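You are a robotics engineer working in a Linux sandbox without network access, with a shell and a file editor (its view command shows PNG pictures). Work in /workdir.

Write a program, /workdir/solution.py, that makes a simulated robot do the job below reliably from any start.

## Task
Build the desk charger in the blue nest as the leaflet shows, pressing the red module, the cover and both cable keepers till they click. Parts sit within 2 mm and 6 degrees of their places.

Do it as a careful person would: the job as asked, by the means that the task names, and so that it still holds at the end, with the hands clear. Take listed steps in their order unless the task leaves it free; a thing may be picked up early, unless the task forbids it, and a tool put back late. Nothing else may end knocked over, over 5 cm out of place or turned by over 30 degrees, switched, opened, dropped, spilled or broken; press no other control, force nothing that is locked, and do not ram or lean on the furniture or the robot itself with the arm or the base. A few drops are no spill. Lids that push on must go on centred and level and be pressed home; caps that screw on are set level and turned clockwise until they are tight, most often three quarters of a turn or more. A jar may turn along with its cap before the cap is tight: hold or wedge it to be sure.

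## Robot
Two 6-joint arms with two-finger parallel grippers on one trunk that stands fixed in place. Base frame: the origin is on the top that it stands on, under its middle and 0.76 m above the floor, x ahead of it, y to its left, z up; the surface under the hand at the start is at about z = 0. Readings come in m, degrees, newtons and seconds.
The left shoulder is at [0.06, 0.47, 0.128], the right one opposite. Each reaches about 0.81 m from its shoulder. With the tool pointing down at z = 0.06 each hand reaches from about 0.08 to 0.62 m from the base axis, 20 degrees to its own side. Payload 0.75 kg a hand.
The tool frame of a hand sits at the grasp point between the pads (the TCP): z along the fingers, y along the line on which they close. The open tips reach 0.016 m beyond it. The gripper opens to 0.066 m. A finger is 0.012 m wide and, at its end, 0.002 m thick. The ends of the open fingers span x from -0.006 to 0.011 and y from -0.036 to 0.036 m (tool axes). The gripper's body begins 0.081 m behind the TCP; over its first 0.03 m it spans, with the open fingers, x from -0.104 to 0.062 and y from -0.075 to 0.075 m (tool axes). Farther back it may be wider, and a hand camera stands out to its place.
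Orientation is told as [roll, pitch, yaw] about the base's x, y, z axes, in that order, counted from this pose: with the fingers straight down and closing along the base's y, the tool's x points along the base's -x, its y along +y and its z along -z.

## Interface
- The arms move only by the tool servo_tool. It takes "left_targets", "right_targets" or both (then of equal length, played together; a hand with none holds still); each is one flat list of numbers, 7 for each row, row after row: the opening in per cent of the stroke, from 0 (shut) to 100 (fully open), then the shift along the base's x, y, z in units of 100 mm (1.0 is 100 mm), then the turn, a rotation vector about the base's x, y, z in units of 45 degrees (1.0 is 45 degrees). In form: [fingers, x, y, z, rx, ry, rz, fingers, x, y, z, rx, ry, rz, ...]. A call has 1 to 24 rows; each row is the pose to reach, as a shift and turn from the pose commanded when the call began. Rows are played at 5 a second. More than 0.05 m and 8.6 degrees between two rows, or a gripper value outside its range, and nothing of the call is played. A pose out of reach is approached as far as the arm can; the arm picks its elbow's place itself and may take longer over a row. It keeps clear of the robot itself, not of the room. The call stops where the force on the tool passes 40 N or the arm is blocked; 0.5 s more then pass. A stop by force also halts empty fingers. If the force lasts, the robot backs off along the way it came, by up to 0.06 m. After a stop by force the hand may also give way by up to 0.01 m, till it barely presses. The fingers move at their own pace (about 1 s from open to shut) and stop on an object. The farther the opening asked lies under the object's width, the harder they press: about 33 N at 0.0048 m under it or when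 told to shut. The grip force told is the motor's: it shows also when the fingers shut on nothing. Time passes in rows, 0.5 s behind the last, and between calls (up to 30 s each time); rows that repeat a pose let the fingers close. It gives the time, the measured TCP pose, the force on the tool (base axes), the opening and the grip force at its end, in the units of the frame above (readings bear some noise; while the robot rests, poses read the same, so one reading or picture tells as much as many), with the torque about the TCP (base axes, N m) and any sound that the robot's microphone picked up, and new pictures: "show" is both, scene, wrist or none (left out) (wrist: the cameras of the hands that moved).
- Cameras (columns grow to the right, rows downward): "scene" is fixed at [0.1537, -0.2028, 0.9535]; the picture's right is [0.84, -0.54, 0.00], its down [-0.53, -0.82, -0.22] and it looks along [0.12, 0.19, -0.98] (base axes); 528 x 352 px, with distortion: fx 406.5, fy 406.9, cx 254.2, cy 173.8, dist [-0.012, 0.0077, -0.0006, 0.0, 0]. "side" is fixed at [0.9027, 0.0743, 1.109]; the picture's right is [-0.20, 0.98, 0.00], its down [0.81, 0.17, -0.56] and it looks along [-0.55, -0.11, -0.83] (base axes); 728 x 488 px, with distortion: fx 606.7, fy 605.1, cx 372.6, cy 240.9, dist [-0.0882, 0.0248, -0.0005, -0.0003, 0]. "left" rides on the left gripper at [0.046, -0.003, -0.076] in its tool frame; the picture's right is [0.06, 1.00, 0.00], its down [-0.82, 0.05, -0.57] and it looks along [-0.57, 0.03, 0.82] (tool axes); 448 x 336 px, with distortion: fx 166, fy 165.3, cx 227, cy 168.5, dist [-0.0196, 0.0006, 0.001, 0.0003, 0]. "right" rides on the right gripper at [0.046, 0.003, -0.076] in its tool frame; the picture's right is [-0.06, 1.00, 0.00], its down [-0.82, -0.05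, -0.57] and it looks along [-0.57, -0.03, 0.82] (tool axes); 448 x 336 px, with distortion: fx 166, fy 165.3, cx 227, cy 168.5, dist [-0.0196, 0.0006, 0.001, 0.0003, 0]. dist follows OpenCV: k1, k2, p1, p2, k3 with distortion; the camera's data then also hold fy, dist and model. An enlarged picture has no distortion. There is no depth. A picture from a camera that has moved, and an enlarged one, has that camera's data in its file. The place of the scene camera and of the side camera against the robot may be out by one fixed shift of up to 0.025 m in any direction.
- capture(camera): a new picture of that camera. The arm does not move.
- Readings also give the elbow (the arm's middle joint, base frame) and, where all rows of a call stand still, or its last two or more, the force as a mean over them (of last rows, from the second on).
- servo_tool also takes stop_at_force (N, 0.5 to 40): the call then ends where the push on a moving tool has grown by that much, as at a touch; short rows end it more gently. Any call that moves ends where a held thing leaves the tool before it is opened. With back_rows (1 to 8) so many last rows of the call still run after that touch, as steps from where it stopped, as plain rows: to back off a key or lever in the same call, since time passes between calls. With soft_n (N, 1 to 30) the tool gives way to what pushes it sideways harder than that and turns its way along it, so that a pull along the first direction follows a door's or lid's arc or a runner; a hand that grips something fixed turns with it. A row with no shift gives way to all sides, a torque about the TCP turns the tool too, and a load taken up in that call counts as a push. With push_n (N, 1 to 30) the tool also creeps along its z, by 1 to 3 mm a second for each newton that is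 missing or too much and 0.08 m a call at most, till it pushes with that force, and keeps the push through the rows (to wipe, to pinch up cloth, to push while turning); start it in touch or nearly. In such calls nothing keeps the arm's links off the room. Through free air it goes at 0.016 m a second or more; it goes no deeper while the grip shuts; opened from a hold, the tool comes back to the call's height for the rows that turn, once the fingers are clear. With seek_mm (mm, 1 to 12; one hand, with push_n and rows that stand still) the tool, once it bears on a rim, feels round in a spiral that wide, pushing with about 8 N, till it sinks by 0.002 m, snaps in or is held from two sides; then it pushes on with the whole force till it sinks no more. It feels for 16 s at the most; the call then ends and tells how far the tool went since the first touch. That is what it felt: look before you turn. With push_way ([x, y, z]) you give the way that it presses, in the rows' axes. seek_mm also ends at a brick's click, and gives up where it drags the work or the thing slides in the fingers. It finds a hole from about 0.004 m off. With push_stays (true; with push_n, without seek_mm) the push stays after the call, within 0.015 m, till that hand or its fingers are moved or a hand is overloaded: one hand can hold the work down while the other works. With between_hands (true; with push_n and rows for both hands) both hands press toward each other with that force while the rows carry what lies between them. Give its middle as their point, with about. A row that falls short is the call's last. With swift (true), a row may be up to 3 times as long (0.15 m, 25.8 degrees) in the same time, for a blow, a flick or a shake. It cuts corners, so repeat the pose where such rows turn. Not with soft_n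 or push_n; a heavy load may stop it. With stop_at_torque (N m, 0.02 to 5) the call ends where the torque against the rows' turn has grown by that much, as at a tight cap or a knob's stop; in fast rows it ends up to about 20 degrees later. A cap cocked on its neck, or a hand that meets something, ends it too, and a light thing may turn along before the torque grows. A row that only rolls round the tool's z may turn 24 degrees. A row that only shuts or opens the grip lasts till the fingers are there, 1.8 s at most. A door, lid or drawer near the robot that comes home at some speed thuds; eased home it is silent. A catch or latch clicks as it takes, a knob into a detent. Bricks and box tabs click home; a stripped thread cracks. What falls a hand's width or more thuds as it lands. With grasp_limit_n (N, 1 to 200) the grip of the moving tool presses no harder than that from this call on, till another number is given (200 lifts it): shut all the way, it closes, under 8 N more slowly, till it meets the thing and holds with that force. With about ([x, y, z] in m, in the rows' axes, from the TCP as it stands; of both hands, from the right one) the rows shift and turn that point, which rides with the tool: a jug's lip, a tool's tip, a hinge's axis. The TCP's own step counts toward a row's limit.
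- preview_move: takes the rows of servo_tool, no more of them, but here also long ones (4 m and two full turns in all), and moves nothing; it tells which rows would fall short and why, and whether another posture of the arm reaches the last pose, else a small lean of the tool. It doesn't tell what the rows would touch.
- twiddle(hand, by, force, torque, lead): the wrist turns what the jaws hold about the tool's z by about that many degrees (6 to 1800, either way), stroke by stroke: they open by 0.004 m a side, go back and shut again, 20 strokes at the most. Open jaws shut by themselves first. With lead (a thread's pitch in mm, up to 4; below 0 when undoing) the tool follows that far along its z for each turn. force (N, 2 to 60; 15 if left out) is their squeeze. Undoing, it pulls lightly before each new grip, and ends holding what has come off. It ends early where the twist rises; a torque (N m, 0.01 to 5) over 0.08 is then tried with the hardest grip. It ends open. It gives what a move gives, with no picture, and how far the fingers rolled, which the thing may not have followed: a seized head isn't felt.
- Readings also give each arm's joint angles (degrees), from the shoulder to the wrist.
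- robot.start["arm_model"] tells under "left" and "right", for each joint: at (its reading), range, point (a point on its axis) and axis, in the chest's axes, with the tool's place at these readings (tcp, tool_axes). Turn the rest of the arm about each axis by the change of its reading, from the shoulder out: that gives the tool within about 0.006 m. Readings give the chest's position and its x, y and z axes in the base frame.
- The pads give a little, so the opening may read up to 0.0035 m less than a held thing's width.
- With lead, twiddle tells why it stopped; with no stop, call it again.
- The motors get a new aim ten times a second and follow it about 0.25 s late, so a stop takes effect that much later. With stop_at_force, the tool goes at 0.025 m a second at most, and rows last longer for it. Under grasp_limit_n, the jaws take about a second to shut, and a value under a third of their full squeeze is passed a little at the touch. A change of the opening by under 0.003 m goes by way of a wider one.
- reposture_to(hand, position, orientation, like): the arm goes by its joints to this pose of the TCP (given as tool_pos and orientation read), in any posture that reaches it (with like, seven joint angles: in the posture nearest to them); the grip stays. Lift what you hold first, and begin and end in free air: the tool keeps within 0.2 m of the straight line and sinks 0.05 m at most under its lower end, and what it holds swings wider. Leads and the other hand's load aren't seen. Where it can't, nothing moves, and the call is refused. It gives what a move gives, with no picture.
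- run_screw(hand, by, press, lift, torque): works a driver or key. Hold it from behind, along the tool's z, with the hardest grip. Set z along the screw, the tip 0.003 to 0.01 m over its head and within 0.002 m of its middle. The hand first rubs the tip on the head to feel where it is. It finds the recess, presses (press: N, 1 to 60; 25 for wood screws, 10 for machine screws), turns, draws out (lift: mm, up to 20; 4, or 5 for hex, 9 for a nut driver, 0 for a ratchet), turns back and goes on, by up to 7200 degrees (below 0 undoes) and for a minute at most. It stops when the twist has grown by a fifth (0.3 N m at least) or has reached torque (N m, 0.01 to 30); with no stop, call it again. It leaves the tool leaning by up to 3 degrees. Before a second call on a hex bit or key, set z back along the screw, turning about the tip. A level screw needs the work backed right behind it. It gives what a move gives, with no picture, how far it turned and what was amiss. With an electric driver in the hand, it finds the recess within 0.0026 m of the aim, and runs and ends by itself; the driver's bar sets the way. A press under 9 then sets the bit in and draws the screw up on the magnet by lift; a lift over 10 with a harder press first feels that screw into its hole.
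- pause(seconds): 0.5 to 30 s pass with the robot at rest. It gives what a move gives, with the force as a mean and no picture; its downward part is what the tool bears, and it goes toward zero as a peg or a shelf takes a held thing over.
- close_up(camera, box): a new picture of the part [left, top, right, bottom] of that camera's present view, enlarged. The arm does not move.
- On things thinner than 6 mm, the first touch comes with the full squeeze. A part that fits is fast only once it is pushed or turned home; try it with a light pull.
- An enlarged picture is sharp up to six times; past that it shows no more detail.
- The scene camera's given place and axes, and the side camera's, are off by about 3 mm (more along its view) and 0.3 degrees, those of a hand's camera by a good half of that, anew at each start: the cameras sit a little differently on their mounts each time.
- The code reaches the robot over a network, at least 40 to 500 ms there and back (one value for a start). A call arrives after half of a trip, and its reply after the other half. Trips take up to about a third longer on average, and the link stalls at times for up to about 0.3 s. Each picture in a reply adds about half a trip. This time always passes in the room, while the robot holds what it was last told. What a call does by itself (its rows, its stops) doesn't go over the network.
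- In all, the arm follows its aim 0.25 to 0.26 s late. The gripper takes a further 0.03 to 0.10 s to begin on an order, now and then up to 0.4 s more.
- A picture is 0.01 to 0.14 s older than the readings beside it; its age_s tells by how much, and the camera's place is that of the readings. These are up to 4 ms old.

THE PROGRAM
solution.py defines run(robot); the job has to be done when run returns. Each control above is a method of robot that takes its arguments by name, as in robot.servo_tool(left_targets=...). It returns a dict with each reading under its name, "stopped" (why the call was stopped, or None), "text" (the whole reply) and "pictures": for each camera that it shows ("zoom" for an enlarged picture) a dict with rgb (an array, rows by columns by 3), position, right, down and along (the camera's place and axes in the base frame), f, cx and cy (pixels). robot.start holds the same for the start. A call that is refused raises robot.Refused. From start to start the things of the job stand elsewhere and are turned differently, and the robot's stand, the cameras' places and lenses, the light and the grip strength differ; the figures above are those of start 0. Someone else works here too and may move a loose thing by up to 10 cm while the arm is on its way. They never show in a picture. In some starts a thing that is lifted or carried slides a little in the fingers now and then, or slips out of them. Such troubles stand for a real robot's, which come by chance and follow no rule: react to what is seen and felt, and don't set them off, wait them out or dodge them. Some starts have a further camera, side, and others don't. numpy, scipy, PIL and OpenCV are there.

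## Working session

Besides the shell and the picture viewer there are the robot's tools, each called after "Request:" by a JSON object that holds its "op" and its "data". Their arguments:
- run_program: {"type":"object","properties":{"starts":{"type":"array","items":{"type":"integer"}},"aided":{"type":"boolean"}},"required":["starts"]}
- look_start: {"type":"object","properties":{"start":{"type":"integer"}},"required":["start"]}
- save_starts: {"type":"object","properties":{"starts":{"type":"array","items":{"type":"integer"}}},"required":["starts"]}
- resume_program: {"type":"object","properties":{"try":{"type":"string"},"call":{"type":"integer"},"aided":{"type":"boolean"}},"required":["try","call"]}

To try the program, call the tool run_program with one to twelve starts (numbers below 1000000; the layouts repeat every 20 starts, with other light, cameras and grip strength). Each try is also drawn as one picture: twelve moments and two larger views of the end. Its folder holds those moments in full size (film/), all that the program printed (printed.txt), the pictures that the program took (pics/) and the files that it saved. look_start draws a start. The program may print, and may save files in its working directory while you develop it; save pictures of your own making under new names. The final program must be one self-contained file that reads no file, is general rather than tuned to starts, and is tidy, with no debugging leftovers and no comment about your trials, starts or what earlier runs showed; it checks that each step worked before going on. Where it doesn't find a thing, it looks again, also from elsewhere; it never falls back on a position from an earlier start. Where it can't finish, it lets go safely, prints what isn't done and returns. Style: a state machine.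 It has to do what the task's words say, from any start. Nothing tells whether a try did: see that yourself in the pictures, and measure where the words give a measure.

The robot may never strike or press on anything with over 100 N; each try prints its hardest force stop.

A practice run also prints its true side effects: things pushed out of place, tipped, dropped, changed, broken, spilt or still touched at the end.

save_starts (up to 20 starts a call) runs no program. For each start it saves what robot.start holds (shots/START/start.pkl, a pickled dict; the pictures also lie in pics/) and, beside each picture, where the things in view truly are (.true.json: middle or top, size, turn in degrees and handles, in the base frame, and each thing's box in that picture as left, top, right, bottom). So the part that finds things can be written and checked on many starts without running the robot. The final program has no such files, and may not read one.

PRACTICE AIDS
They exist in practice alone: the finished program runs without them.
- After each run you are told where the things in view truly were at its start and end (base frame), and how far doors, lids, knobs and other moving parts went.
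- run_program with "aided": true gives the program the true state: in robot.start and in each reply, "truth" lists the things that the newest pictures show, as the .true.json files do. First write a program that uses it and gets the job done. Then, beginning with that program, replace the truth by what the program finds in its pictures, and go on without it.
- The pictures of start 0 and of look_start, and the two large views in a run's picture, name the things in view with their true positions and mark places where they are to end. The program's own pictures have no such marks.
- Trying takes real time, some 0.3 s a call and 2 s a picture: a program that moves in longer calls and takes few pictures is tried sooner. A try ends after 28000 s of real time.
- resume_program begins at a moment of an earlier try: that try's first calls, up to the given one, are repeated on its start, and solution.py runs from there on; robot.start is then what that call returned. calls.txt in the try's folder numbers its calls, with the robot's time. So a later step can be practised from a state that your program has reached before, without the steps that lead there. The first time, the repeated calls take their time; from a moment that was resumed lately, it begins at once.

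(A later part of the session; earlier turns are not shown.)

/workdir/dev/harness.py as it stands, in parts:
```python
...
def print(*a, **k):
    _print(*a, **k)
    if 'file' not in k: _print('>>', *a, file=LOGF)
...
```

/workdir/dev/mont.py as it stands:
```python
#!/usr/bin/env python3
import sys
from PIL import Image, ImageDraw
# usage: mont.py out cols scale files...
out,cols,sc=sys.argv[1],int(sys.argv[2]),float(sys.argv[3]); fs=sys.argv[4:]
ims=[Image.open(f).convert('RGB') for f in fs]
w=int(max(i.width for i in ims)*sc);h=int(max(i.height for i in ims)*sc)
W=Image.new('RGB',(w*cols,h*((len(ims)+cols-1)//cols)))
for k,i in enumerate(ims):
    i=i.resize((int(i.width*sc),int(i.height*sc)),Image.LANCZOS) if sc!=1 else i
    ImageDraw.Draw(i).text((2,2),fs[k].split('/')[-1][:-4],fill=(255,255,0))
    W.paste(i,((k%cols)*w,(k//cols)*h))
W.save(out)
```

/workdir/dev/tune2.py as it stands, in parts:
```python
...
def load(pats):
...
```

```bash
cd /workdir; L=""; for p in 301:364 303:256 304:280 306:273 312:344 315:274; do s=${p%:*}; n=${p#*:}; c=0; for k in $(seq $((n+1)) $((n+8))); do f=runs/031_start$s/v/$(printf %04d $k).png; if [ -f $f ] && [ $c -lt 2 ]; then L="$L $f"; c=$((c+1)); fi; done; done; echo $L; python dev/mont.py /tmp/m.png 4 0.9 $L; cat src/d_fit.py
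```

```text
runs/031_start301/v/0366.png runs/031_start301/v/0368.png runs/031_start303/v/0258.png runs/031_start303/v/0260.png runs/031_start304/v/0284.png runs/031_start304/v/0286.png runs/031_start306/v/0275.png runs/031_start306/v/0277.png runs/031_start312/v/0346.png runs/031_start312/v/0348.png runs/031_start315/v/0276.png runs/031_start315/v/0278.png


# ---------------------------------------------------------------- pictures and pose fitting

def camera_pose(picture):
    u, _, vt = np.linalg.svd(np.c_[picture['right'], picture['down'], picture['along']])
    return pose(u @ vt, np.array(picture['position']) * 1000)


class View:
    """An undistorted picture, the pose of its camera, and the things that may stand in the way."""

    def __init__(self, picture, camera, source=None):
        self.picture, self.source = picture, source
        self.mount = inv(source.pose) @ camera if source else None
        self.rgb = cv2.GaussianBlur(picture['rgb'].astype(np.float32), (0, 0), 0.8)
        self.f, self.centre = picture['f'], np.array([picture['cx'], picture['cy']])
        self.shape = np.array(self.rgb.shape[1::-1])
        self.camera, self.blockers, self.colours = camera, [], {}
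        self.dx = cv2.Scharr(self.rgb, cv2.CV_32F, 1, 0, scale=1 / 32)
        self.dy = cv2.Scharr(self.rgb, cv2.CV_32F, 0, 1, scale=1 / 32)

    def refresh(self):
        """Takes over what has been learnt since about where the camera is."""
        self.camera = self.source.pose @ self.mount

    def crop(self, point, field):
        """The part of the view that shows a field that wide round a point."""
        pixel, depth = self.project(point)
        half = field / 2 * self.f / depth
        (u0, v0), (u1, v1) = np.clip(pixel - half, 0, self.shape - 16).astype(int), np.clip(pixel + half, 16, self.shape).astype(int)
        part = View(dict(rgb=self.picture['rgb'][v0:v1, u0:u1], f=self.f, cx=self.centre[0] - u0, cy=self.centre[1] - v0), self.camera)
        part.blockers = self.blockers
        return part

    def suits(self, colour):
        """For each pixel, whether it could have this colour: 0 to 1."""
        if colour not in self.colours:
            self.colours[colour] = likeness(self.rgb, colour, 2.0)
        return self.colours[colour]

    def project(self, points):
        local = apply(inv(self.camera), points)
        depth = np.maximum(local[..., 2:], 1.0)
        return local[..., :2] / depth * self.f + self.centre, depth[..., 0]

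    def ray(self, pixels):
        pixels = np.asarray(pixels, float)
        return unit(np.insert((pixels - self.centre) / self.f, 2, 1.0, axis=-1) @ self.camera[:3, :3].T)

    def on_level(self, pixels, height):
        ray = self.ray(pixels)
        return self.camera[:3, 3] + ray * ((height - self.camera[2, 3]) / np.minimum(ray[..., 2:], -0.05))

    def inside(self, pixels, margin=3):
        return ((pixels > margin) & (pixels < self.shape - 1 - margin)).all(-1)

    def free(self, points):
        """Which points lie in the picture and behind none of the blockers."""
        free = self.inside(self.project(points)[0])
        for model, T in self.blockers:
            back = inv(T)
            free[free] = ~model.hides(apply(back, points[free]), apply(back, self.camera[:3, 3]))
        return free

    def sample(self, image, pixels):
        flat = pixels.reshape(-1, pixels.shape[-2], 2).astype(np.float32)
        values = cv2.remap(image, flat, None, cv2.INTER_LINEAR, borderMode=cv2.BORDER_REPLICATE)
        return values.reshape(*pixels.shape[:-1], -1)


def unstacked(pixels, along, cell):
    """The length that each piece of edge counts for, where several may lie on one another in the picture."""
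    lengths, cells = np.linalg.norm(along, axis=1), (pixels // cell).astype(np.int64)
    upright = np.abs(along[:, 0]) > np.abs(along[:, 1])
    group = np.unique((cells[:, 0] * 100000 + cells[:, 1]) * 2 + upright, return_inverse=True)[1]
    return lengths * np.minimum(1, 1.4 * cell / (np.bincount(group, lengths)[group] + 1e-9))


class Contour:
    """The edges of a model that show in one view."""

    def __init__(self, view, model, T, most=500):
        self.view, self.model = view, model
        index, points, rim, outward, colours = model.edges_seen(apply(inv(T), view.camera[:3, 3]))
        keep = np.flatnonzero(view.free(apply(T, points + 0.5 * outward)))
        self.share, self.thinning = len(keep) / max(len(points), 1), max(len(keep) / most, 1)
        keep = keep[np.linspace(0, len(keep) - 1, min(most, len(keep))).astype(int)]
        self.index, self.points, self.rim, self.outward = index[keep], points[keep], rim[keep], outward[keep]
        self.colours = colours[keep]

    def lay(self, T):
        """Projects the edges; slope tells how far each one moves across itself for a step of the pose."""
        view, world = self.view, apply(T, self.points)
        self.pixels, depth = view.project(world)
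        along = view.project(world + 0.1 * self.model.along[self.index] @ T[:3, :3].T)[0] - self.pixels
        self.scale = view.f / depth
        pieces = 10 * along * self.model.length[self.index, None]
        self.weight = unstacked(self.pixels, pieces, max(2.5, self.model.spacing * self.scale.mean())) / self.scale
        self.length = self.weight.sum() * self.thinning
        self.weight /= max(self.weight.mean(), 1e-9)
        self.across = unit(along) @ [[0, 1], [-1, 0]]
        out = view.project(world + 0.1 * self.outward @ T[:3, :3].T)[0] - self.pixels
        self.across *= np.where((out * self.across).sum(1) < 0, -1, 1)[:, None]
        local = np.c_[self.across, -(self.across * (self.pixels - view.centre)).sum(1) / view.f] * self.scale[:, None]
        push = local @ view.camera[:3, :3].T
        self.slope = np.c_[push, np.radians(np.cross(world - T[:3, 3], push))]

    def search(self, reach):
        """Finds the picture's edges on short lines across the model's."""
        steps = np.arange(-reach, reach + 1.0)
        lines = self.pixels[:, None] + self.across[:, None] * steps[:, None]
        dx, dy = self.view.sample(self.view.dx, lines), self.view.sample(self.view.dy, lines)
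        a, b = self.across[:, None, :1].astype(np.float32), self.across[:, None, 1:].astype(np.float32)
        across, along = ((dx * a + dy * b) ** 2).sum(2), ((dy * a - dx * b) ** 2).sum(2)
        size = np.sqrt(across)
        low, mid, high = size[:, :-2], size[:, 1:-1], size[:, 2:]
        peak = (mid > low) & (mid >= high)
        self.offset = steps[1:-1] + peak * 0.5 * (high - low) / np.maximum(2 * mid - low - high, 1e-6)
        sharp = (across / (across + along + 1e-6))[:, 1:-1] ** 6
        self.strength = peak * sharp * mid ** 2 / (mid ** 2 + 3.5 ** 2) * (0.15 + 0.85 * self.coloured(lines))
        self.pull = self.strength * np.sqrt(np.minimum(mid, 40) / 10 + 0.2)

    def coloured(self, lines):
        """Whether an edge at each step of the lines would have the model's colours beside it."""
        suit = np.zeros(lines.shape[:2], np.float32)
        for k in np.unique(self.colours):
            mine = (self.colours == k).any(1)
            suit[mine] = np.maximum(suit[mine], self.view.sample(self.view.suits(self.model.colours[k]), lines[mine])[..., 0])
        nearby = cv2.dilate(np.pad(suit, ((0, 0), (1, 1)), mode='edge'), np.ones((1, 3)))
        inner, outer = nearby[:, :-4], nearby[:, 4:]
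        return np.where(self.rim[:, None], inner, np.minimum(inner, outer))

    def residual(self, moved, width):
        miss = self.offset - moved[:, None]
        vote = self.pull * np.exp(-0.5 * (miss / width) ** 2)
        total = vote.sum(1)
        return (vote * miss).sum(1) / (total + 1e-9), self.weight * total / (total + 0.25)

    def support(self, width=1.2):
        return (self.strength * np.exp(-0.5 * (self.offset / width) ** 2)).max(1)


def fit(model, T, views, widths=(5, 3, 1.6, 1.0), prior=None, most=500):
    """Moves a pose till the model's edges lie on the pictures'.

    widths: how far off, in pixels, an edge may be in each round.
    prior: a pose and the 6x6 information that holds the result near it.
    Returns the pose, the share of edges found, and the information in the pictures.
    """
    info, contours = np.zeros((6, 6)), []
    for width in widths:
        contours = [c for c in (Contour(view, model, T, most) for view in views) if len(c.index) > 5]
        if not contours:
            return T, 0.0, info
        for c in contours:
            c.lay(T)
            c.search(int(3 * width) + 2)
        step = np.zeros(6)
        for _ in range(5):
            info, force = np.zeros((6, 6)), np.zeros(6)
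            for c in contours:
                miss, weight = c.residual(c.slope @ step, width)
                weight = weight * min(1.0, 60 / len(miss)) / (0.5 * width) ** 2
                info += (c.slope.T * weight) @ c.slope
                force += c.slope.T @ (weight * miss)
            stiffness = info + 0.02 * np.eye(6)
            if prior is not None:
                stiffness, force = stiffness + prior[1], force + prior[1] @ (gap(prior[0], T) - step)
            step += np.linalg.solve(stiffness, force)
        T = nudged(T, step)
    for c in contours:
        c.lay(T)
        c.search(4)
    found = sum(c.support() @ c.weight for c in contours) / sum(c.weight.sum() for c in contours)
    return T, float(found), info


def anneal(model, T, view, doubt, seed):
    """Tries many poses that the covariance allows, ever closer round the best, and returns the best."""
    contour, dice = Contour(view, model, T, 220), np.random.default_rng(seed)
    if len(contour.index) <= 5:
        return T
    contour.lay(T)
    root = np.linalg.cholesky(doubt)
    slope = (contour.slope @ root).astype(np.float32)
    blur = np.linalg.norm(slope, axis=1).max()
    reach = int(min(3 * blur, 80)) + 4
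    contour.search(reach)
    starts = np.arange(len(slope)) * (2 * reach - 1) + reach - 0.5
    draws = 1.2 * dice.standard_normal((2000, 6), np.float32)
    for scatter in (0.5, 0.35, 0.24, 0.16, 0.1, 0.06, 0.04):
        width = max(0.3 * scatter * blur, 1.0)
        table = cv2.GaussianBlur(contour.strength.astype(np.float32), (0, 1), width) * 2.5 * width
        table = (np.minimum(table, 1) - 0.5 * cv2.blur(np.minimum(table, 1), (int(8 * width), 1))).ravel()
        moved = np.clip(draws @ slope.T, 1 - reach, reach - 1)
        score = table[(moved + starts).astype(np.int32)] @ contour.weight / len(slope) - 0.002 * (draws ** 2).sum(1)
        best = draws[np.argsort(-score)[:int(10 + 120 * scatter)]]
        draws = np.vstack([best, best[dice.integers(len(best), size=900)] + scatter * dice.standard_normal((900, 6), np.float32)])
    return nudged(T, root @ best[0])


class Matcher:
    """Slides a model's edges over a shrunken picture."""

    BINS = 12

    def __init__(self, view, zoom, slack=1.0):
        self.view, self.zoom = view, min(zoom, 1.0)
        small = cv2.resize(view.rgb, None, fx=self.zoom, fy=self.zoom, interpolation=cv2.INTER_AREA)
        small = cv2.GaussianBlur(small, (0, 0), 0.6)
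        dx, dy = cv2.Scharr(small, cv2.CV_32F, 1, 0, scale=1 / 32), cv2.Scharr(small, cv2.CV_32F, 0, 1, scale=1 / 32)
        xx, xy, yy = (dx * dx).sum(2), (dx * dy).sum(2), (dy * dy).sum(2)
        size = np.sqrt(xx + yy)
        size *= size > 0.6 * cv2.dilate(size, np.ones((3, 3)))
        strength, heading = size ** 2 / (size ** 2 + 6.0 ** 2), np.arctan2(2 * xy, xx - yy)
        self.pad = max(small.shape[:2]) // 2
        self.maps = []
        for k in range(self.BINS):
            match = strength * (0.5 + 0.5 * np.cos(heading - 2 * np.pi * k / self.BINS)) ** 8
            match = cv2.GaussianBlur(cv2.dilate(match, np.ones((3, 3))), (0, 0), 0.8 * slack)
            match -= 0.6 * cv2.blur(match, (15, 15))
            self.maps.append(cv2.copyMakeBorder(match, *[self.pad] * 4, cv2.BORDER_CONSTANT, value=0.1))

    def scores(self, model, T, first, count):
        """The table of scores for the shifts, in shrunken pixels, from the first on."""
        view = self.view
        index, points, *_ = model.edges_seen(apply(inv(T), view.camera[:3, 3]))
        world = apply(T, points)
        pixels, depth = view.project(world)
        along = view.project(world + model.along[index] @ T[:3, :3].T * model.length[index, None])[0] - pixels
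        run = np.cumsum(unstacked(pixels, along, 2.5 / self.zoom))
        pick = np.searchsorted(run, (np.arange(80) + 0.5) / 80 * run[-1])
        bins = np.round((np.arctan2(along[pick, 1], along[pick, 0]) / np.pi + 0.5) * self.BINS).astype(int) % self.BINS
        spots = np.round((pixels[pick] + 0.5) * self.zoom - 0.5).astype(int) + self.pad + first
        total = np.zeros(count[::-1], np.float32)
        for k, (u, v) in zip(bins, np.clip(spots, 0, np.subtract(self.maps[0].shape[::-1], count))):
            total += self.maps[k][v:v + count[1], u:u + count[0]]
        return total / len(pick) * np.sqrt(run[-1] * depth.mean() / view.f / (5 * model.size))

    def best(self, model, T, reach):
        """The best score within reach pixels, and the pose moved there on its level."""
        reach = min(int(reach * self.zoom), self.pad)
        table = self.scores(model, T, -reach, (2 * reach + 1,) * 2)
        v, u = np.unravel_index(table.argmax(), table.shape)
        middle = apply(T, model.middle)
        moved = self.view.on_level(self.view.project(middle)[0] + np.subtract((u, v), reach) / self.zoom, middle[2])
        return float(table[v, u]), shift(*(moved - middle)) @ T
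```

View /tmp/m.png

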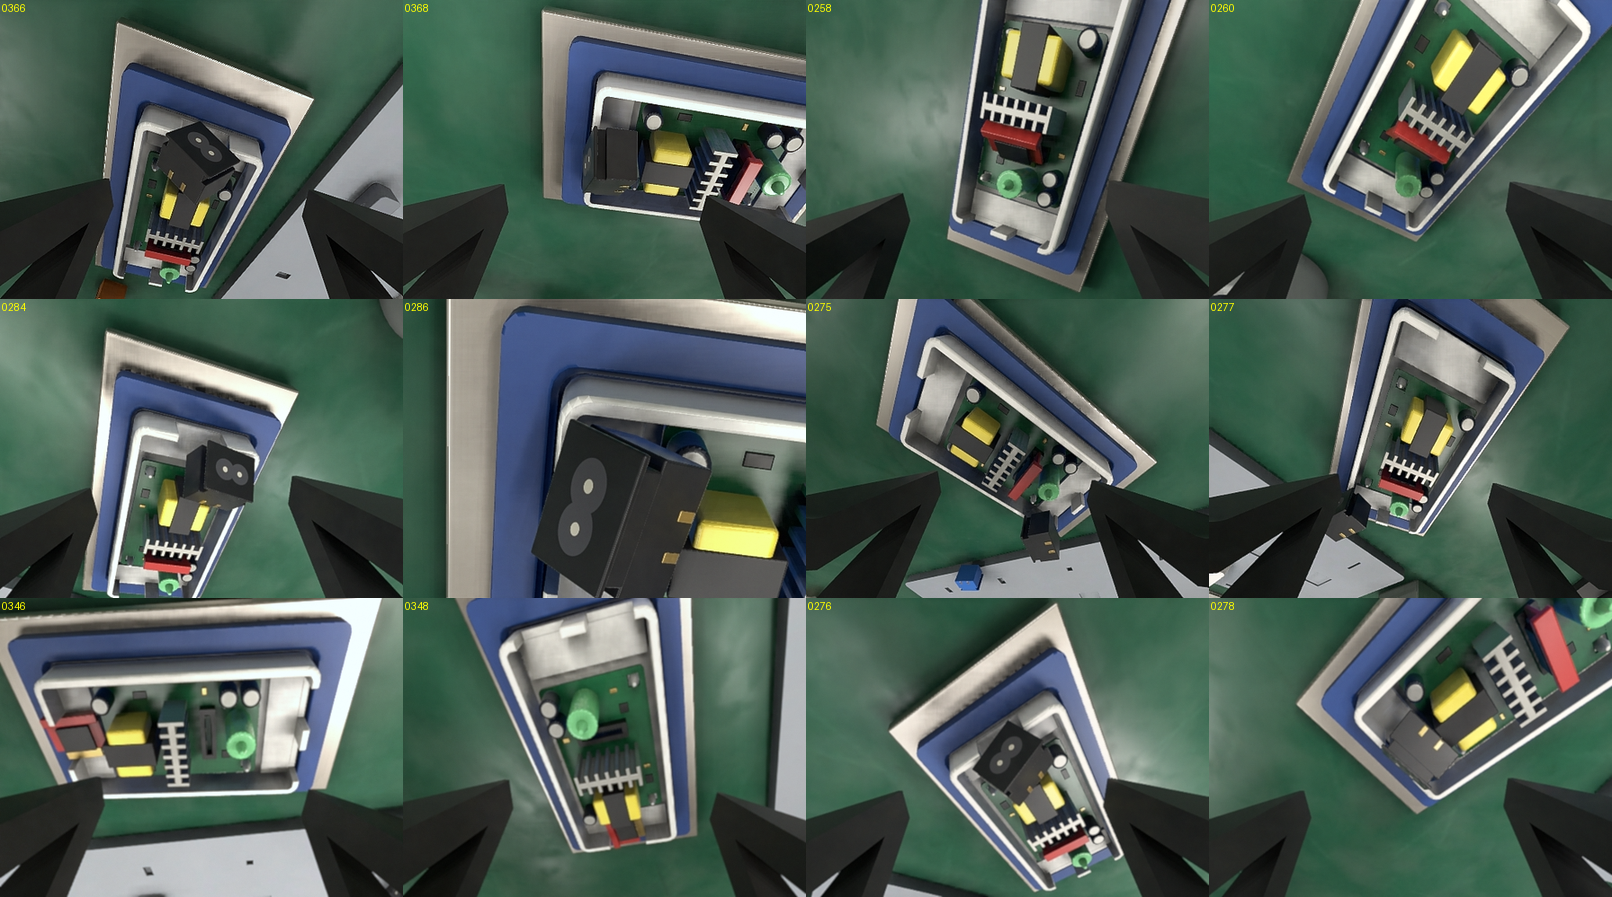

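```bash
cd /workdir; cat src/b_model.py; cat dev/t_loc.py dev/lab.py; python - <<'E'
import pickle
d=pickle.load(open('/workdir/runs/031_start304/v/0284.pkl','rb'))
for t in d['truth']: print(t)
E
```

```text
# ---------------------------------------------------------------- solid models

class Solid:
    """A convex body. Without a colour it is a cut; with paint it only colours what is there."""

    def __init__(self, points, colour, fillet=0.0, paint=False):
        self.points, self.colour, self.fillet, self.paint = np.array(points, float), colour, fillet, paint

    def prepare(self):
        hull = ConvexHull(self.points)
        _, first, face = np.unique(np.round(hull.equations, 3) + 0.0, axis=0, return_index=True, return_inverse=True)
        self.planes, face = hull.equations[first], face.ravel()
        self.low, self.high = self.points.min(0), self.points.max(0)
        self.triangles = [(corners, face[i]) for i, corners in enumerate(hull.simplices)]
        self.edges = [(*np.delete(corners, k), face[i], face[j])
                      for i, corners in enumerate(hull.simplices)
                      for k, j in enumerate(hull.neighbors[i]) if face[i] < face[j]]

    def holds(self, points):
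        near = np.flatnonzero(((points >= self.low - 1e-6) & (points <= self.high + 1e-6)).all(1))
        return near[(points[near] @ self.planes[:, :3].T + self.planes[:, 3] <= 1e-6).all(1)]


def outline(u, v, radius=0.0, steps=4):
    """The corners of a rectangle with rounded corners; a number for u or v is a half width."""
    (u0, u1), (v0, v1) = [(-s, s) if np.isscalar(s) else sorted(s) for s in (u, v)]
    if not radius:
        return np.array([(u1, v1), (u0, v1), (u0, v0), (u1, v0)])
    centres = [(u1 - radius, v1 - radius), (u0 + radius, v1 - radius), (u0 + radius, v0 + radius), (u1 - radius, v0 + radius)]
    return np.array([np.add(c, radius * np.array([np.cos(a), np.sin(a)]))
                     for k, c in enumerate(centres) for a in np.pi / 2 * (k + np.linspace(0, 1, steps + 1))])


def circle(u, v, radius, steps=20):
    a = np.linspace(0, 2 * np.pi, steps, endpoint=False)
    return np.c_[u + radius * np.cos(a), v + radius * np.sin(a)]


def loft(layers, colour, axis=2, **options):
    """The solid through (outline, height) layers stacked along an axis."""
    return Solid(np.vstack([np.insert(shape, axis, height, axis=1) for shape, height in layers]), colour, **options)


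def box(x, y, z, colour, radius=0.0, **options):
    return loft([(outline(x, y, radius), h) for h in ((-z, z) if np.isscalar(z) else z)], colour, **options)


def lathe(x, y, profile, colour, steps=20, **options):
    return loft([(circle(x, y, r, steps), h) for r, h in profile], colour, **options)


class Model:
    """Solids laid over one another in order, with samples of the edges and faces that result."""

    RING = np.radians(np.arange(2.5, 360, 5))

    def __init__(self, solids, spacing, cell):
        self.solids, self.spacing, self.cell = solids, spacing, cell
        for solid in solids:
            solid.prepare()
        self.colours = sorted({s.colour for s in solids if s.colour})
        corners = np.vstack([s.points for s in solids if s.colour and not s.paint])
        self.hull = corners[ConvexHull(corners).vertices]
        self.low, self.high = corners.min(0), corners.max(0)
        self.size = float(np.linalg.norm(self.high - self.low))
        self.middle = (self.low + self.high) / 2
        self.sample_edges(spacing)
        self.sample_faces(spacing * 1.5)
        self.fill_grid()

    def material(self, points):
        """The index of each point's colour, or -1 in the air."""
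        found = np.full(len(points), -1, np.int8)
        for solid in self.solids:
            inside = solid.holds(points)
            if solid.paint:
                inside = inside[found[inside] >= 0]
            found[inside] = self.colours.index(solid.colour) if solid.colour else -1
        return found

    def sample_edges(self, spacing):
        rows = []
        for s, solid in enumerate(self.solids):
            for a, b, f, g in solid.edges:
                length = np.linalg.norm(solid.points[a] - solid.points[b])
                count = max(1, round(length / spacing))
                if length > 0.15:
                    rows += [(*(solid.points[a] * (1 - t) + solid.points[b] * t), *(solid.points[b] - solid.points[a]) / length,
                              *solid.planes[f, :3], *solid.planes[g, :3], length / count, solid.fillet, s, a, b, t)
                             for t in (np.arange(count) + 0.5) / count]
        rows = np.array(rows)
        point, along, u = rows[:, 0:3], rows[:, 3:6], rows[:, 6:9]
        v = np.cross(along, u)

        def around(a):
            return np.cos(a)[..., None] * u[:, None] + np.sin(a)[..., None] * v[:, None]

        ring = self.material((point[:, None] + 0.12 * around(self.RING[None])).reshape(-1, 3)).reshape(len(rows), -1)
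        air = ring < 0
        begins, ends = air & ~np.roll(air, 1, 1), air & ~np.roll(air, -1, 1)
        first, last, each = begins.argmax(1), ends.argmax(1), np.arange(len(rows))
        sides = np.c_[ring[each, first - 1], ring[each, (last + 1) % len(self.RING)]]
        bend = air.sum(1) * 5 - 180
        normals = around(np.c_[self.RING[first] + np.radians(87.5), self.RING[last] - np.radians(87.5)])
        crease = (np.abs(bend) > 33) | (sides[:, 0] != sides[:, 1])
        keep = (begins.sum(1) == 1) & (crease | (bend > 7))
        _, once = np.unique(np.round(point[keep] / 0.1), axis=0, return_index=True)
        keep = np.flatnonzero(keep)[np.sort(once)]
        self.point, self.along, self.normals = point[keep], along[keep], normals[keep]
        self.crease, self.convex, self.sides = crease[keep], bend[keep] > 7, sides[keep]
        self.length = rows[keep, 12]
        self.fillet = rows[keep, 13] * (bend[keep] > 33)
        self.origin = rows[keep, 14:]

    def sample_faces(self, spacing):
        points, normals, faces = [], [], []
        for s, solid in enumerate(self.solids):
            for corners, face in solid.triangles if not solid.paint else ():
                a, b, c = solid.points[corners]
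                k = np.arange(int(np.linalg.norm(np.cross(b - a, c - a)) / 2 / spacing ** 2 + 0.7))
                uv = (0.5 + np.outer(k + 1, (0.7548776662, 0.5698402910))) % 1
                uv[uv.sum(1) > 1] = 1 - uv[uv.sum(1) > 1]
                points.append(a + uv @ [b - a, c - a])
                normals.append(np.tile(solid.planes[face, :3] * (1 if solid.colour else -1), (len(k), 1)))
                faces.append(np.full(len(k), s * 1000 + face))
        points, normals, faces = np.vstack(points), np.vstack(normals), np.concatenate(faces)
        inner = self.material(points - 0.05 * normals)
        keep = (inner >= 0) & (self.material(points + 0.05 * normals) < 0)
        self.skin, self.skin_normal, self.skin_colour = points[keep], normals[keep], inner[keep]

    def fill_grid(self):
        shape = np.ceil((self.high - self.low) / self.cell).astype(int) + 2
        self.corner = self.low - self.cell
        self.grid = np.zeros(shape, bool)
        for solid in self.solids:
            if solid.paint:
                continue
            low = np.clip(((solid.low - self.corner) / self.cell).astype(int), 0, shape - 1)
            high = np.clip(((solid.high - self.corner) / self.cell).astype(int) + 1, 1, shape)
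            cells = np.stack(np.mgrid[low[0]:high[0], low[1]:high[1], low[2]:high[2]], -1).reshape(-1, 3)
            for chunk in np.array_split(cells, len(cells) // 50000 + 1):
                self.grid[tuple(chunk[solid.holds(self.corner + (chunk + 0.5) * self.cell)].T)] = bool(solid.colour)

    def filled(self, points):
        cells = ((points - self.corner) / self.cell).astype(np.int32)
        np.clip(cells, 0, np.array(self.grid.shape) - 1, out=cells)
        return self.grid[cells[..., 0], cells[..., 1], cells[..., 2]]

    def hides(self, points, eye):
        """Whether the model lies between each point and the eye, both in the model's frame."""
        ray = unit(eye - points) + 1e-9
        a, b = (self.low - points) / ray, (self.high - points) / ray
        enter = np.maximum(np.minimum(a, b).max(1), 1.5 * self.cell)
        leave = np.minimum(np.maximum(a, b).min(1), np.linalg.norm(eye - points, axis=1))
        hit = np.zeros(len(points), bool)
        through = np.flatnonzero(leave > enter)
        if len(through):
            span = (leave - enter)[through]
            steps = np.linspace(0, 1, int(np.clip(span.max() / (2 * self.cell), 4, 60)), dtype=np.float32)
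            reach = (enter[through, None] + span[:, None] * steps).astype(np.float32)
            path = points[through, None].astype(np.float32) + reach[..., None] * ray[through, None].astype(np.float32)
            hit[through] = self.filled(path).any(1)
        return hit

    def edges_seen(self, eye):
        """The indices of the edge samples that show from the eye, their places, which are outlines,
        the way out of the model at each, and the colours that show beside them."""
        ray = unit(eye - self.point)
        facing = np.einsum('nkj,nj->nk', self.normals, ray)
        rim = self.convex & ((facing > 0).sum(1) == 1)
        seen = np.flatnonzero(rim | (self.crease & (facing > 0).all(1)))
        normals, ray, rim = self.normals[seen], ray[seen], rim[seen]
        middle = unit(normals.sum(1))
        grazing = unit(np.cross(self.along[seen], ray))
        grazing *= np.sign((grazing * middle).sum(1))[:, None]
        outward = np.where(rim[:, None], grazing, middle)
        depth = 1 / np.maximum((middle * normals[:, 0]).sum(1), 0.3)
        points = self.point[seen] + self.fillet[seen, None] * (outward - middle * depth[:, None])
        clear = ~self.hides(self.point[seen] + self.cell * outward, eye)
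        colours = np.where(facing[seen] > 0, self.sides[seen], self.sides[seen, ::-1])
        return seen[clear], points[clear], rim[clear], outward[clear], colours[clear]

    def faces_seen(self, eye):
        seen = np.flatnonzero((self.skin_normal * unit(eye - self.skin)).sum(1) > 0.2)
        return seen[~self.hides(self.skin[seen] + self.cell * self.skin_normal[seen], eye)]
exec(open('/workdir/dev/rep.py').read())
ims=[]
def swing(m,T,mm,deg):
    A=lever(T[:3,3]-apply(T,m.middle)); return A@np.diag(spread(mm,deg)**2)@A.T
for run,name,ns,mid in locates(sys.argv[2] if len(sys.argv)>2 else '0[12]*'):
    if name not in sys.argv[1].split(',') or not ns or (run=='022_start1' and ns[0]>350) or (run=='022_start5' and ns[0]>330): continue
    K=KINDS[name]; m=K.model; views=[]; rivals=[]; t0=time.time(); txt=''
    for n in ns:
        v=load(run,n)
        ks=[k for k,t in enumerate(v.d['things']) if t[0]==name]
        if not ks: break
        k=min(ks,key=lambda k:np.linalg.norm(apply(v.d['things'][k][1],m.middle)-mid))
        block(v,k); place=apply(v.d['things'][k][1],m.middle); views.append(v)
        F=recognise(v,K,place,14,room_of(v.d,k))
        fresh=[s.T for s in F]
        rivals=weighed(views,K,fresh[:3]+[r[-1].T for _,r in rivals]+fresh[3:],np.eye(4),0)
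        best=rivals[0][1]; T=best[-1].T
        txt+=' | s%s d%.2f az%.0f'%(','.join('%.2f'%s.support for s in best),rivals[0][0]-(rivals[1][0] if len(rivals)>1 else -9),np.degrees(np.arctan2(T[1,2],T[0,2])) if tilt_of(T)>45 and tilt_of(T)<135 else yaw_of(T))
        if len(views)==2: break
    if not views: continue
    t=truth_of(v,name,mid)
    print(v.name,name[:4],t and (t['yaw'],t['tilt']),'t%.0f'%tilt_of(T),t and (apply(T,m.middle)-np.array(t['centre'])*1000).round(0),txt,'%.1fs'%(time.time()-t0))
    ims.append(drawn(v,m,T))
sheet(ims[:20],5,'/tmp/m.png')
import sys,pickle,glob,time,json,os
from PIL import Image
import numpy as np
np.set_printoptions(precision=3,suppress=True,linewidth=170)
def src(*names):
    return ''.join(open(f).read() for f in sorted(glob.glob('/workdir/src/*.py')) if not names or os.path.basename(f)[0] in names)
def logs(pat):
    out=[]
    for d in sorted(glob.glob('/workdir/runs/'+pat)):
        if not os.path.exists(d+'/log.pkl'): continue
        for e in pickle.load(open(d+'/log.pkl','rb')):
            e['dir']=d; e['run']=os.path.basename(d); out.append(e)
    return out
def pic_of(e):
    return dict(e['cam'],rgb=np.array(Image.open(f"{e['dir']}/{e['name']}.png").convert('RGB')))
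def sheet(ims,cols,out='/workdir/pics/z.png'):
    h=max(i.shape[0] for i in ims); w=max(i.shape[1] for i in ims)
    W=np.zeros((h*((len(ims)+cols-1)//cols),w*cols,3),np.uint8)
    for k,i in enumerate(ims): W[k//cols*h:k//cols*h+i.shape[0],k%cols*w:k%cols*w+i.shape[1]]=i
    Image.fromarray(W).save(out)
def draw(view,model,T,label='',k=1,base=None):
    import cv2
    g=sys.modules['__main__'].__dict__
    im=np.clip(view.rgb,0,255).astype(np.uint8) if base is None else base
    if k!=1 and base is None: im=cv2.resize(im,None,fx=k,fy=k,interpolation=cv2.INTER_CUBIC)
    c=g['Contour'](view,model,T,3000)
    if len(c.index)>3:
        c.lay(T); c.search(4); s=c.support()
        for p,v in zip((c.pixels+0.5)*k-0.5,s):
            x,y=int(round(p[0])),int(round(p[1]))
            if 0<=x<im.shape[1] and 0<=y<im.shape[0]: im[y,x]=(0,255,255) if v>0.35 else (255,0,255)
    if label: cv2.putText(im,label,(3,12),0,0.4,(255,255,0))
    return im
def ortho(view,T,z,xr,yr,s,grid=10):
    import cv2
    g=sys.modules['__main__'].__dict__
    xs=np.arange(-xr*s,xr*s+1)/s; ys=-np.arange(-yr*s,yr*s+1)/s
    Xg,Yg=np.meshgrid(xs,ys)
    uv=view.project(g['apply'](T,np.dstack([Xg,Yg,0*Xg+z])))[0].astype('f4')
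    im=np.clip(cv2.remap(view.rgb,uv,None,cv2.INTER_CUBIC),0,255).astype(np.uint8)
    for x in range(-(xr//grid)*grid,xr+1,grid):
        im[::4,int((x+xr)*s)]=(255,0,0); cv2.putText(im,str(x),(int((x+xr)*s)+1,10),0,0.33,(255,255,0))
    for y in range(-(yr//grid)*grid,yr+1,grid):
        im[int((yr-y)*s),::4]=(255,0,0); cv2.putText(im,str(y),(1,int((yr-y)*s)-1),0,0.33,(255,255,0))
    return im
def truth_pose(t):
    g=sys.modules['__main__'].__dict__
    return g['pose'](g['rot']([0,0,t['yaw']]),np.array(t['centre'])*1000)
{'name': 'assembly nest', 'centre': [0.184, -0.033, 0.011], 'size': [0.16, 0.09, 0.021], 'yaw': -160.0, 'tilt': 0, 'foot_top_z': [0.0, 0.021]}
{'name': 'lower housing', 'centre': [0.185, -0.033, 0.026], 'size': [0.112, 0.058, 0.02], 'yaw': 20.0, 'tilt': 0, 'foot_top_z': [0.016, 0.036]}
{'name': 'main board', 'centre': [0.185, -0.033, 0.033], 'size': [0.072, 0.046, 0.022], 'yaw': 20.0, 'tilt': 0, 'foot_top_z': [0.022, 0.044]}
{'name': 'mains inlet', 'centre': [0.14, -0.038, 0.042], 'size': [0.018, 0.026, 0.021], 'yaw': 1.0, 'tilt': 39, 'foot_top_z': [0.026, 0.057]}
{'name': 'blue port block', 'centre': [0.376, -0.173, 0.023], 'size': [0.018, 0.021, 0.021], 'yaw': -24.0, 'tilt': 0, 'foot_top_z': [0.012, 0.033]}
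{'name': 'orange port block', 'centre': [0.315, -0.219, 0.009], 'size': [0.018, 0.021, 0.021], 'yaw': 99.0, 'tilt': 90, 'foot_top_z': [0.0, 0.018]}
{'name': 'cooling block', 'centre': [0.185, -0.033, 0.033], 'size': [0.01, 0.03, 0.026], 'yaw': -161.0, 'tilt': 0, 'foot_top_z': [0.02, 0.046]}
{'name': 'light guide', 'centre': [0.209, -0.02, 0.036], 'size': [0.012, 0.012, 0.032], 'yaw': 11.0, 'tilt': 0, 'foot_top_z': [0.02, 0.052]}
{'name': 'control module', 'centre': [0.197, -0.028, 0.035], 'size': [0.006, 0.026, 0.022], 'yaw': -161.0, 'tilt': 0, 'foot_top_z': [0.024, 0.046]}
{'name': 'top cover', 'centre': [0.457, -0.038, 0.018], 'size': [0.112, 0.058, 0.018], 'yaw': -90.0, 'tilt': 0, 'foot_top_z': [0.009, 0.027]}
{'name': 'cable keeper', 'centre': [0.232, -0.148, 0.008], 'size': [0.014, 0.026, 0.016], 'yaw': -111.0, 'tilt': 0, 'foot_top_z': [0.0, 0.016]}
{'name': 'cable keeper', 'centre': [0.413, 0.203, 0.008], 'size': [0.014, 0.026, 0.016], 'yaw': 65.0, 'tilt': 0, 'foot_top_z': [0.0, 0.016]}
{'name': 'kit tray', 'centre': [0.395, -0.022, 0.006], 'size': [0.35, 0.2, 0.012], 'yaw': -90.0, 'tilt': 0, 'foot_top_z': [0.0, 0.012]}
{'name': 'closing jig', 'centre': [0.33, 0.22, 0.021], 'size': [0.09, 0.07, 0.042], 'yaw': -90.0, 'tilt': 0, 'foot_top_z': [0.0, 0.042]}
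{'name': 'torn foam tray', 'centre': [0.446, -0.294, 0.01], 'size': [0.132, 0.135, 0.02], 'yaw': -105.0, 'tilt': 0, 'foot_top_z': [0.0, 0.02]}
{'name': 'usb test plug', 'centre': [0.203, 0.525, 0.004], 'size': [0.016, 0.008, 0.036], 'yaw': -90.0, 'tilt': 90, 'foot_top_z': [0.0, 0.008]}
```

```bash
cd /workdir; export OMP_NUM_THREADS=1 OPENBLAS_NUM_THREADS=1; cat src/a_geom.py | sed -n 1,100p; for s in 300 302 308 310 317 319; do echo == $s; grep -A200 "PRACTICE DROP" runs/031_start$s/log.txt | grep "PRACTICE\|adopt" | grep -A1 PRACTICE | grep -v "^--" | sed -E 's/ +/ /g' | cut -c1-130; done
```

```text
"""Builds the desk charger in the blue nest.

Lengths are in mm and angles in degrees unless said otherwise; a pose is a 4x4 matrix.
"""
import collections
import functools
import itertools

import cv2
import numpy as np
from scipy.spatial import ConvexHull
from scipy.spatial.transform import Rotation

cv2.setNumThreads(1)

# ---------------------------------------------------------------- poses

X, Y, Z = np.eye(3)
DOWN = np.diag([-1.0, 1.0, -1.0])


def unit(v):
    return v / (np.linalg.norm(v, axis=-1, keepdims=True) + 1e-12)


def rot(vector):
    return cv2.Rodrigues(np.radians(np.array(vector, float)))[0]


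def rotvec(R):
    return Rotation.from_matrix(R).as_rotvec(degrees=True)


def angle(R):
    return float(np.degrees(np.arccos(np.clip((np.trace(R[:3, :3]) - 1) / 2, -1, 1))))


def spin(axis, degrees):
    """The rotations about one axis by an array of angles."""
    cross = np.cross(axis, -np.eye(3))
    a = np.radians(degrees)[..., None, None]
    return np.eye(3) + np.sin(a) * cross + (1 - np.cos(a)) * (cross @ cross)


def pose(R=np.eye(3), p=(0, 0, 0)):
    T = np.zeros(max(np.shape(R)[:-2], np.shape(p)[:-1], key=len) + (4, 4))
    T[..., :3, :3], T[..., :3, 3], T[..., 3, 3] = R, p, 1
    return T


def shift(x, y, z):
    return pose(p=(x, y, z))


def turn(axis, degrees):
    return pose(rot(np.asarray(axis, float) * degrees))


def inv(T):
    return pose(T[:3, :3].T, -T[:3, :3].T @ T[:3, 3])


def apply(T, points):
    return np.asarray(points, float) @ T[:3, :3].T + T[:3, 3]


def nudged(T, step):
    """T shifted by step[:3] and turned about its origin by step[3:], in the outer frame's axes."""
    return pose(rot(step[3:]) @ T[:3, :3], T[:3, 3] + step[:3])


def gap(A, B):
    """The step that nudges B onto A."""
    return np.r_[A[:3, 3] - B[:3, 3], rotvec(A[:3, :3] @ B[:3, :3].T)]


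def lever(arm):
    """Turns a step about one point into the same motion told about a point that far from it."""
    M = np.eye(6)
    M[:3, 3:] = np.radians(np.cross(np.eye(3), arm).T)
    return M


def both(R):
    return np.kron(np.eye(2), R[:3, :3])


def aligning(a, b):
    """The least rotation that takes direction a to direction b."""
    axis = np.cross(a, b)
    size = np.linalg.norm(axis)
    return rot((axis / size if size > 1e-9 else unit(np.cross(a, X + 2 * Y))) * np.degrees(np.arctan2(size, a @ b)))


def yaw_of(T):
    return float(np.degrees(np.arctan2(T[1, 0], T[0, 0])))


def tilt_of(T):
    return float(np.degrees(np.arccos(np.clip(T[2, 2], -1, 1))))
== 300
>> PRACTICE DROP mains inlet way [231. 99. 87.]
 adopt 0415 INLET [230.41 99.63 10.5 ] yaw -16.2 tilt 0.1 sup [0.73 0.74] z [10.69 10.37]
>> PRACTICE DROP blue port block over [ 221. -117. 79.]
 adopt 0620 BLUE_PORT [ 216.06 -112.89 37.5 ] yaw -92.2 tilt 89.7 sup [0.64 0.65 0.63 0.7 ] z [38.16 37.76 37.34 37.17]
== 302
>> PRACTICE DROP main board over [183. -13. 72.]
 adopt 0121 BOARD [188.92 -14.18 39.34] yaw 84.8 tilt 22.1 sup [0.6 0.6] z [39.45 39.44]
>> PRACTICE DROP cooling block over [181. -15. 66.]
 adopt 0247 COOLER [181.7 -19.5 36.97] yaw 84.7 tilt 12.3 sup [0.66 0.76] z [37.93 36.76]
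== 308
>> PRACTICE DROP lower housing over [176. 94. 80.]
 adopt 0072 HOUSING [174.13 92.21 31.51] yaw 20.5 tilt 0.2 sup [0.71 0.71] z [31.22 31.51]
>> PRACTICE DROP top cover over [189. 86. 80.]
 adopt 0473 COVER [195.89 81.33 44.36] yaw 20.9 tilt 17.2 sup [0.77 0.71] z [44.86 44.23]
== 310
>> PRACTICE DROP lower housing way [291. -25. 93.]
 adopt 0094 HOUSING [287.74 -25.29 20.25] yaw -75.4 tilt 14.5 sup [0.76 0.74] z [20.47 20.1 ]
>> PRACTICE DROP light guide over [201. -88. 70.]
 adopt 0198 GUIDE [ 225.97 -106.32 29.33] yaw -131.4 tilt 91.8 sup [0.66 0.56] z [28.87 29.62]
== 317
>> PRACTICE DROP light guide way [236. 22. 82.]
 adopt 0187 GUIDE [229.97 41.46 5.97] yaw 17.3 tilt 90.2 sup [0.79 0.77] z [6.54 8.23]
>> PRACTICE DROP cooling block over [177. -51. 65.]
 adopt 0310 COOLER [180.51 -42.25 34.21] yaw -9.9 tilt 89.9 sup [0.88 0.76] z [33.8 34.25]
== 319
>> PRACTICE DROP light guide over [202. 80. 72.]
 adopt 0153 GUIDE [190. 60.35 35.3 ] yaw 71.6 tilt 123.8 sup [0.6 0.62] z [33.53 35.92]
>> PRACTICE DROP red module way [204. -39. 73.]
 adopt 0382 MODULE [204.82 -34.78 3.04] yaw -107.9 tilt 89.4 sup [0.79 0.68] z [2.39 1.29]
```

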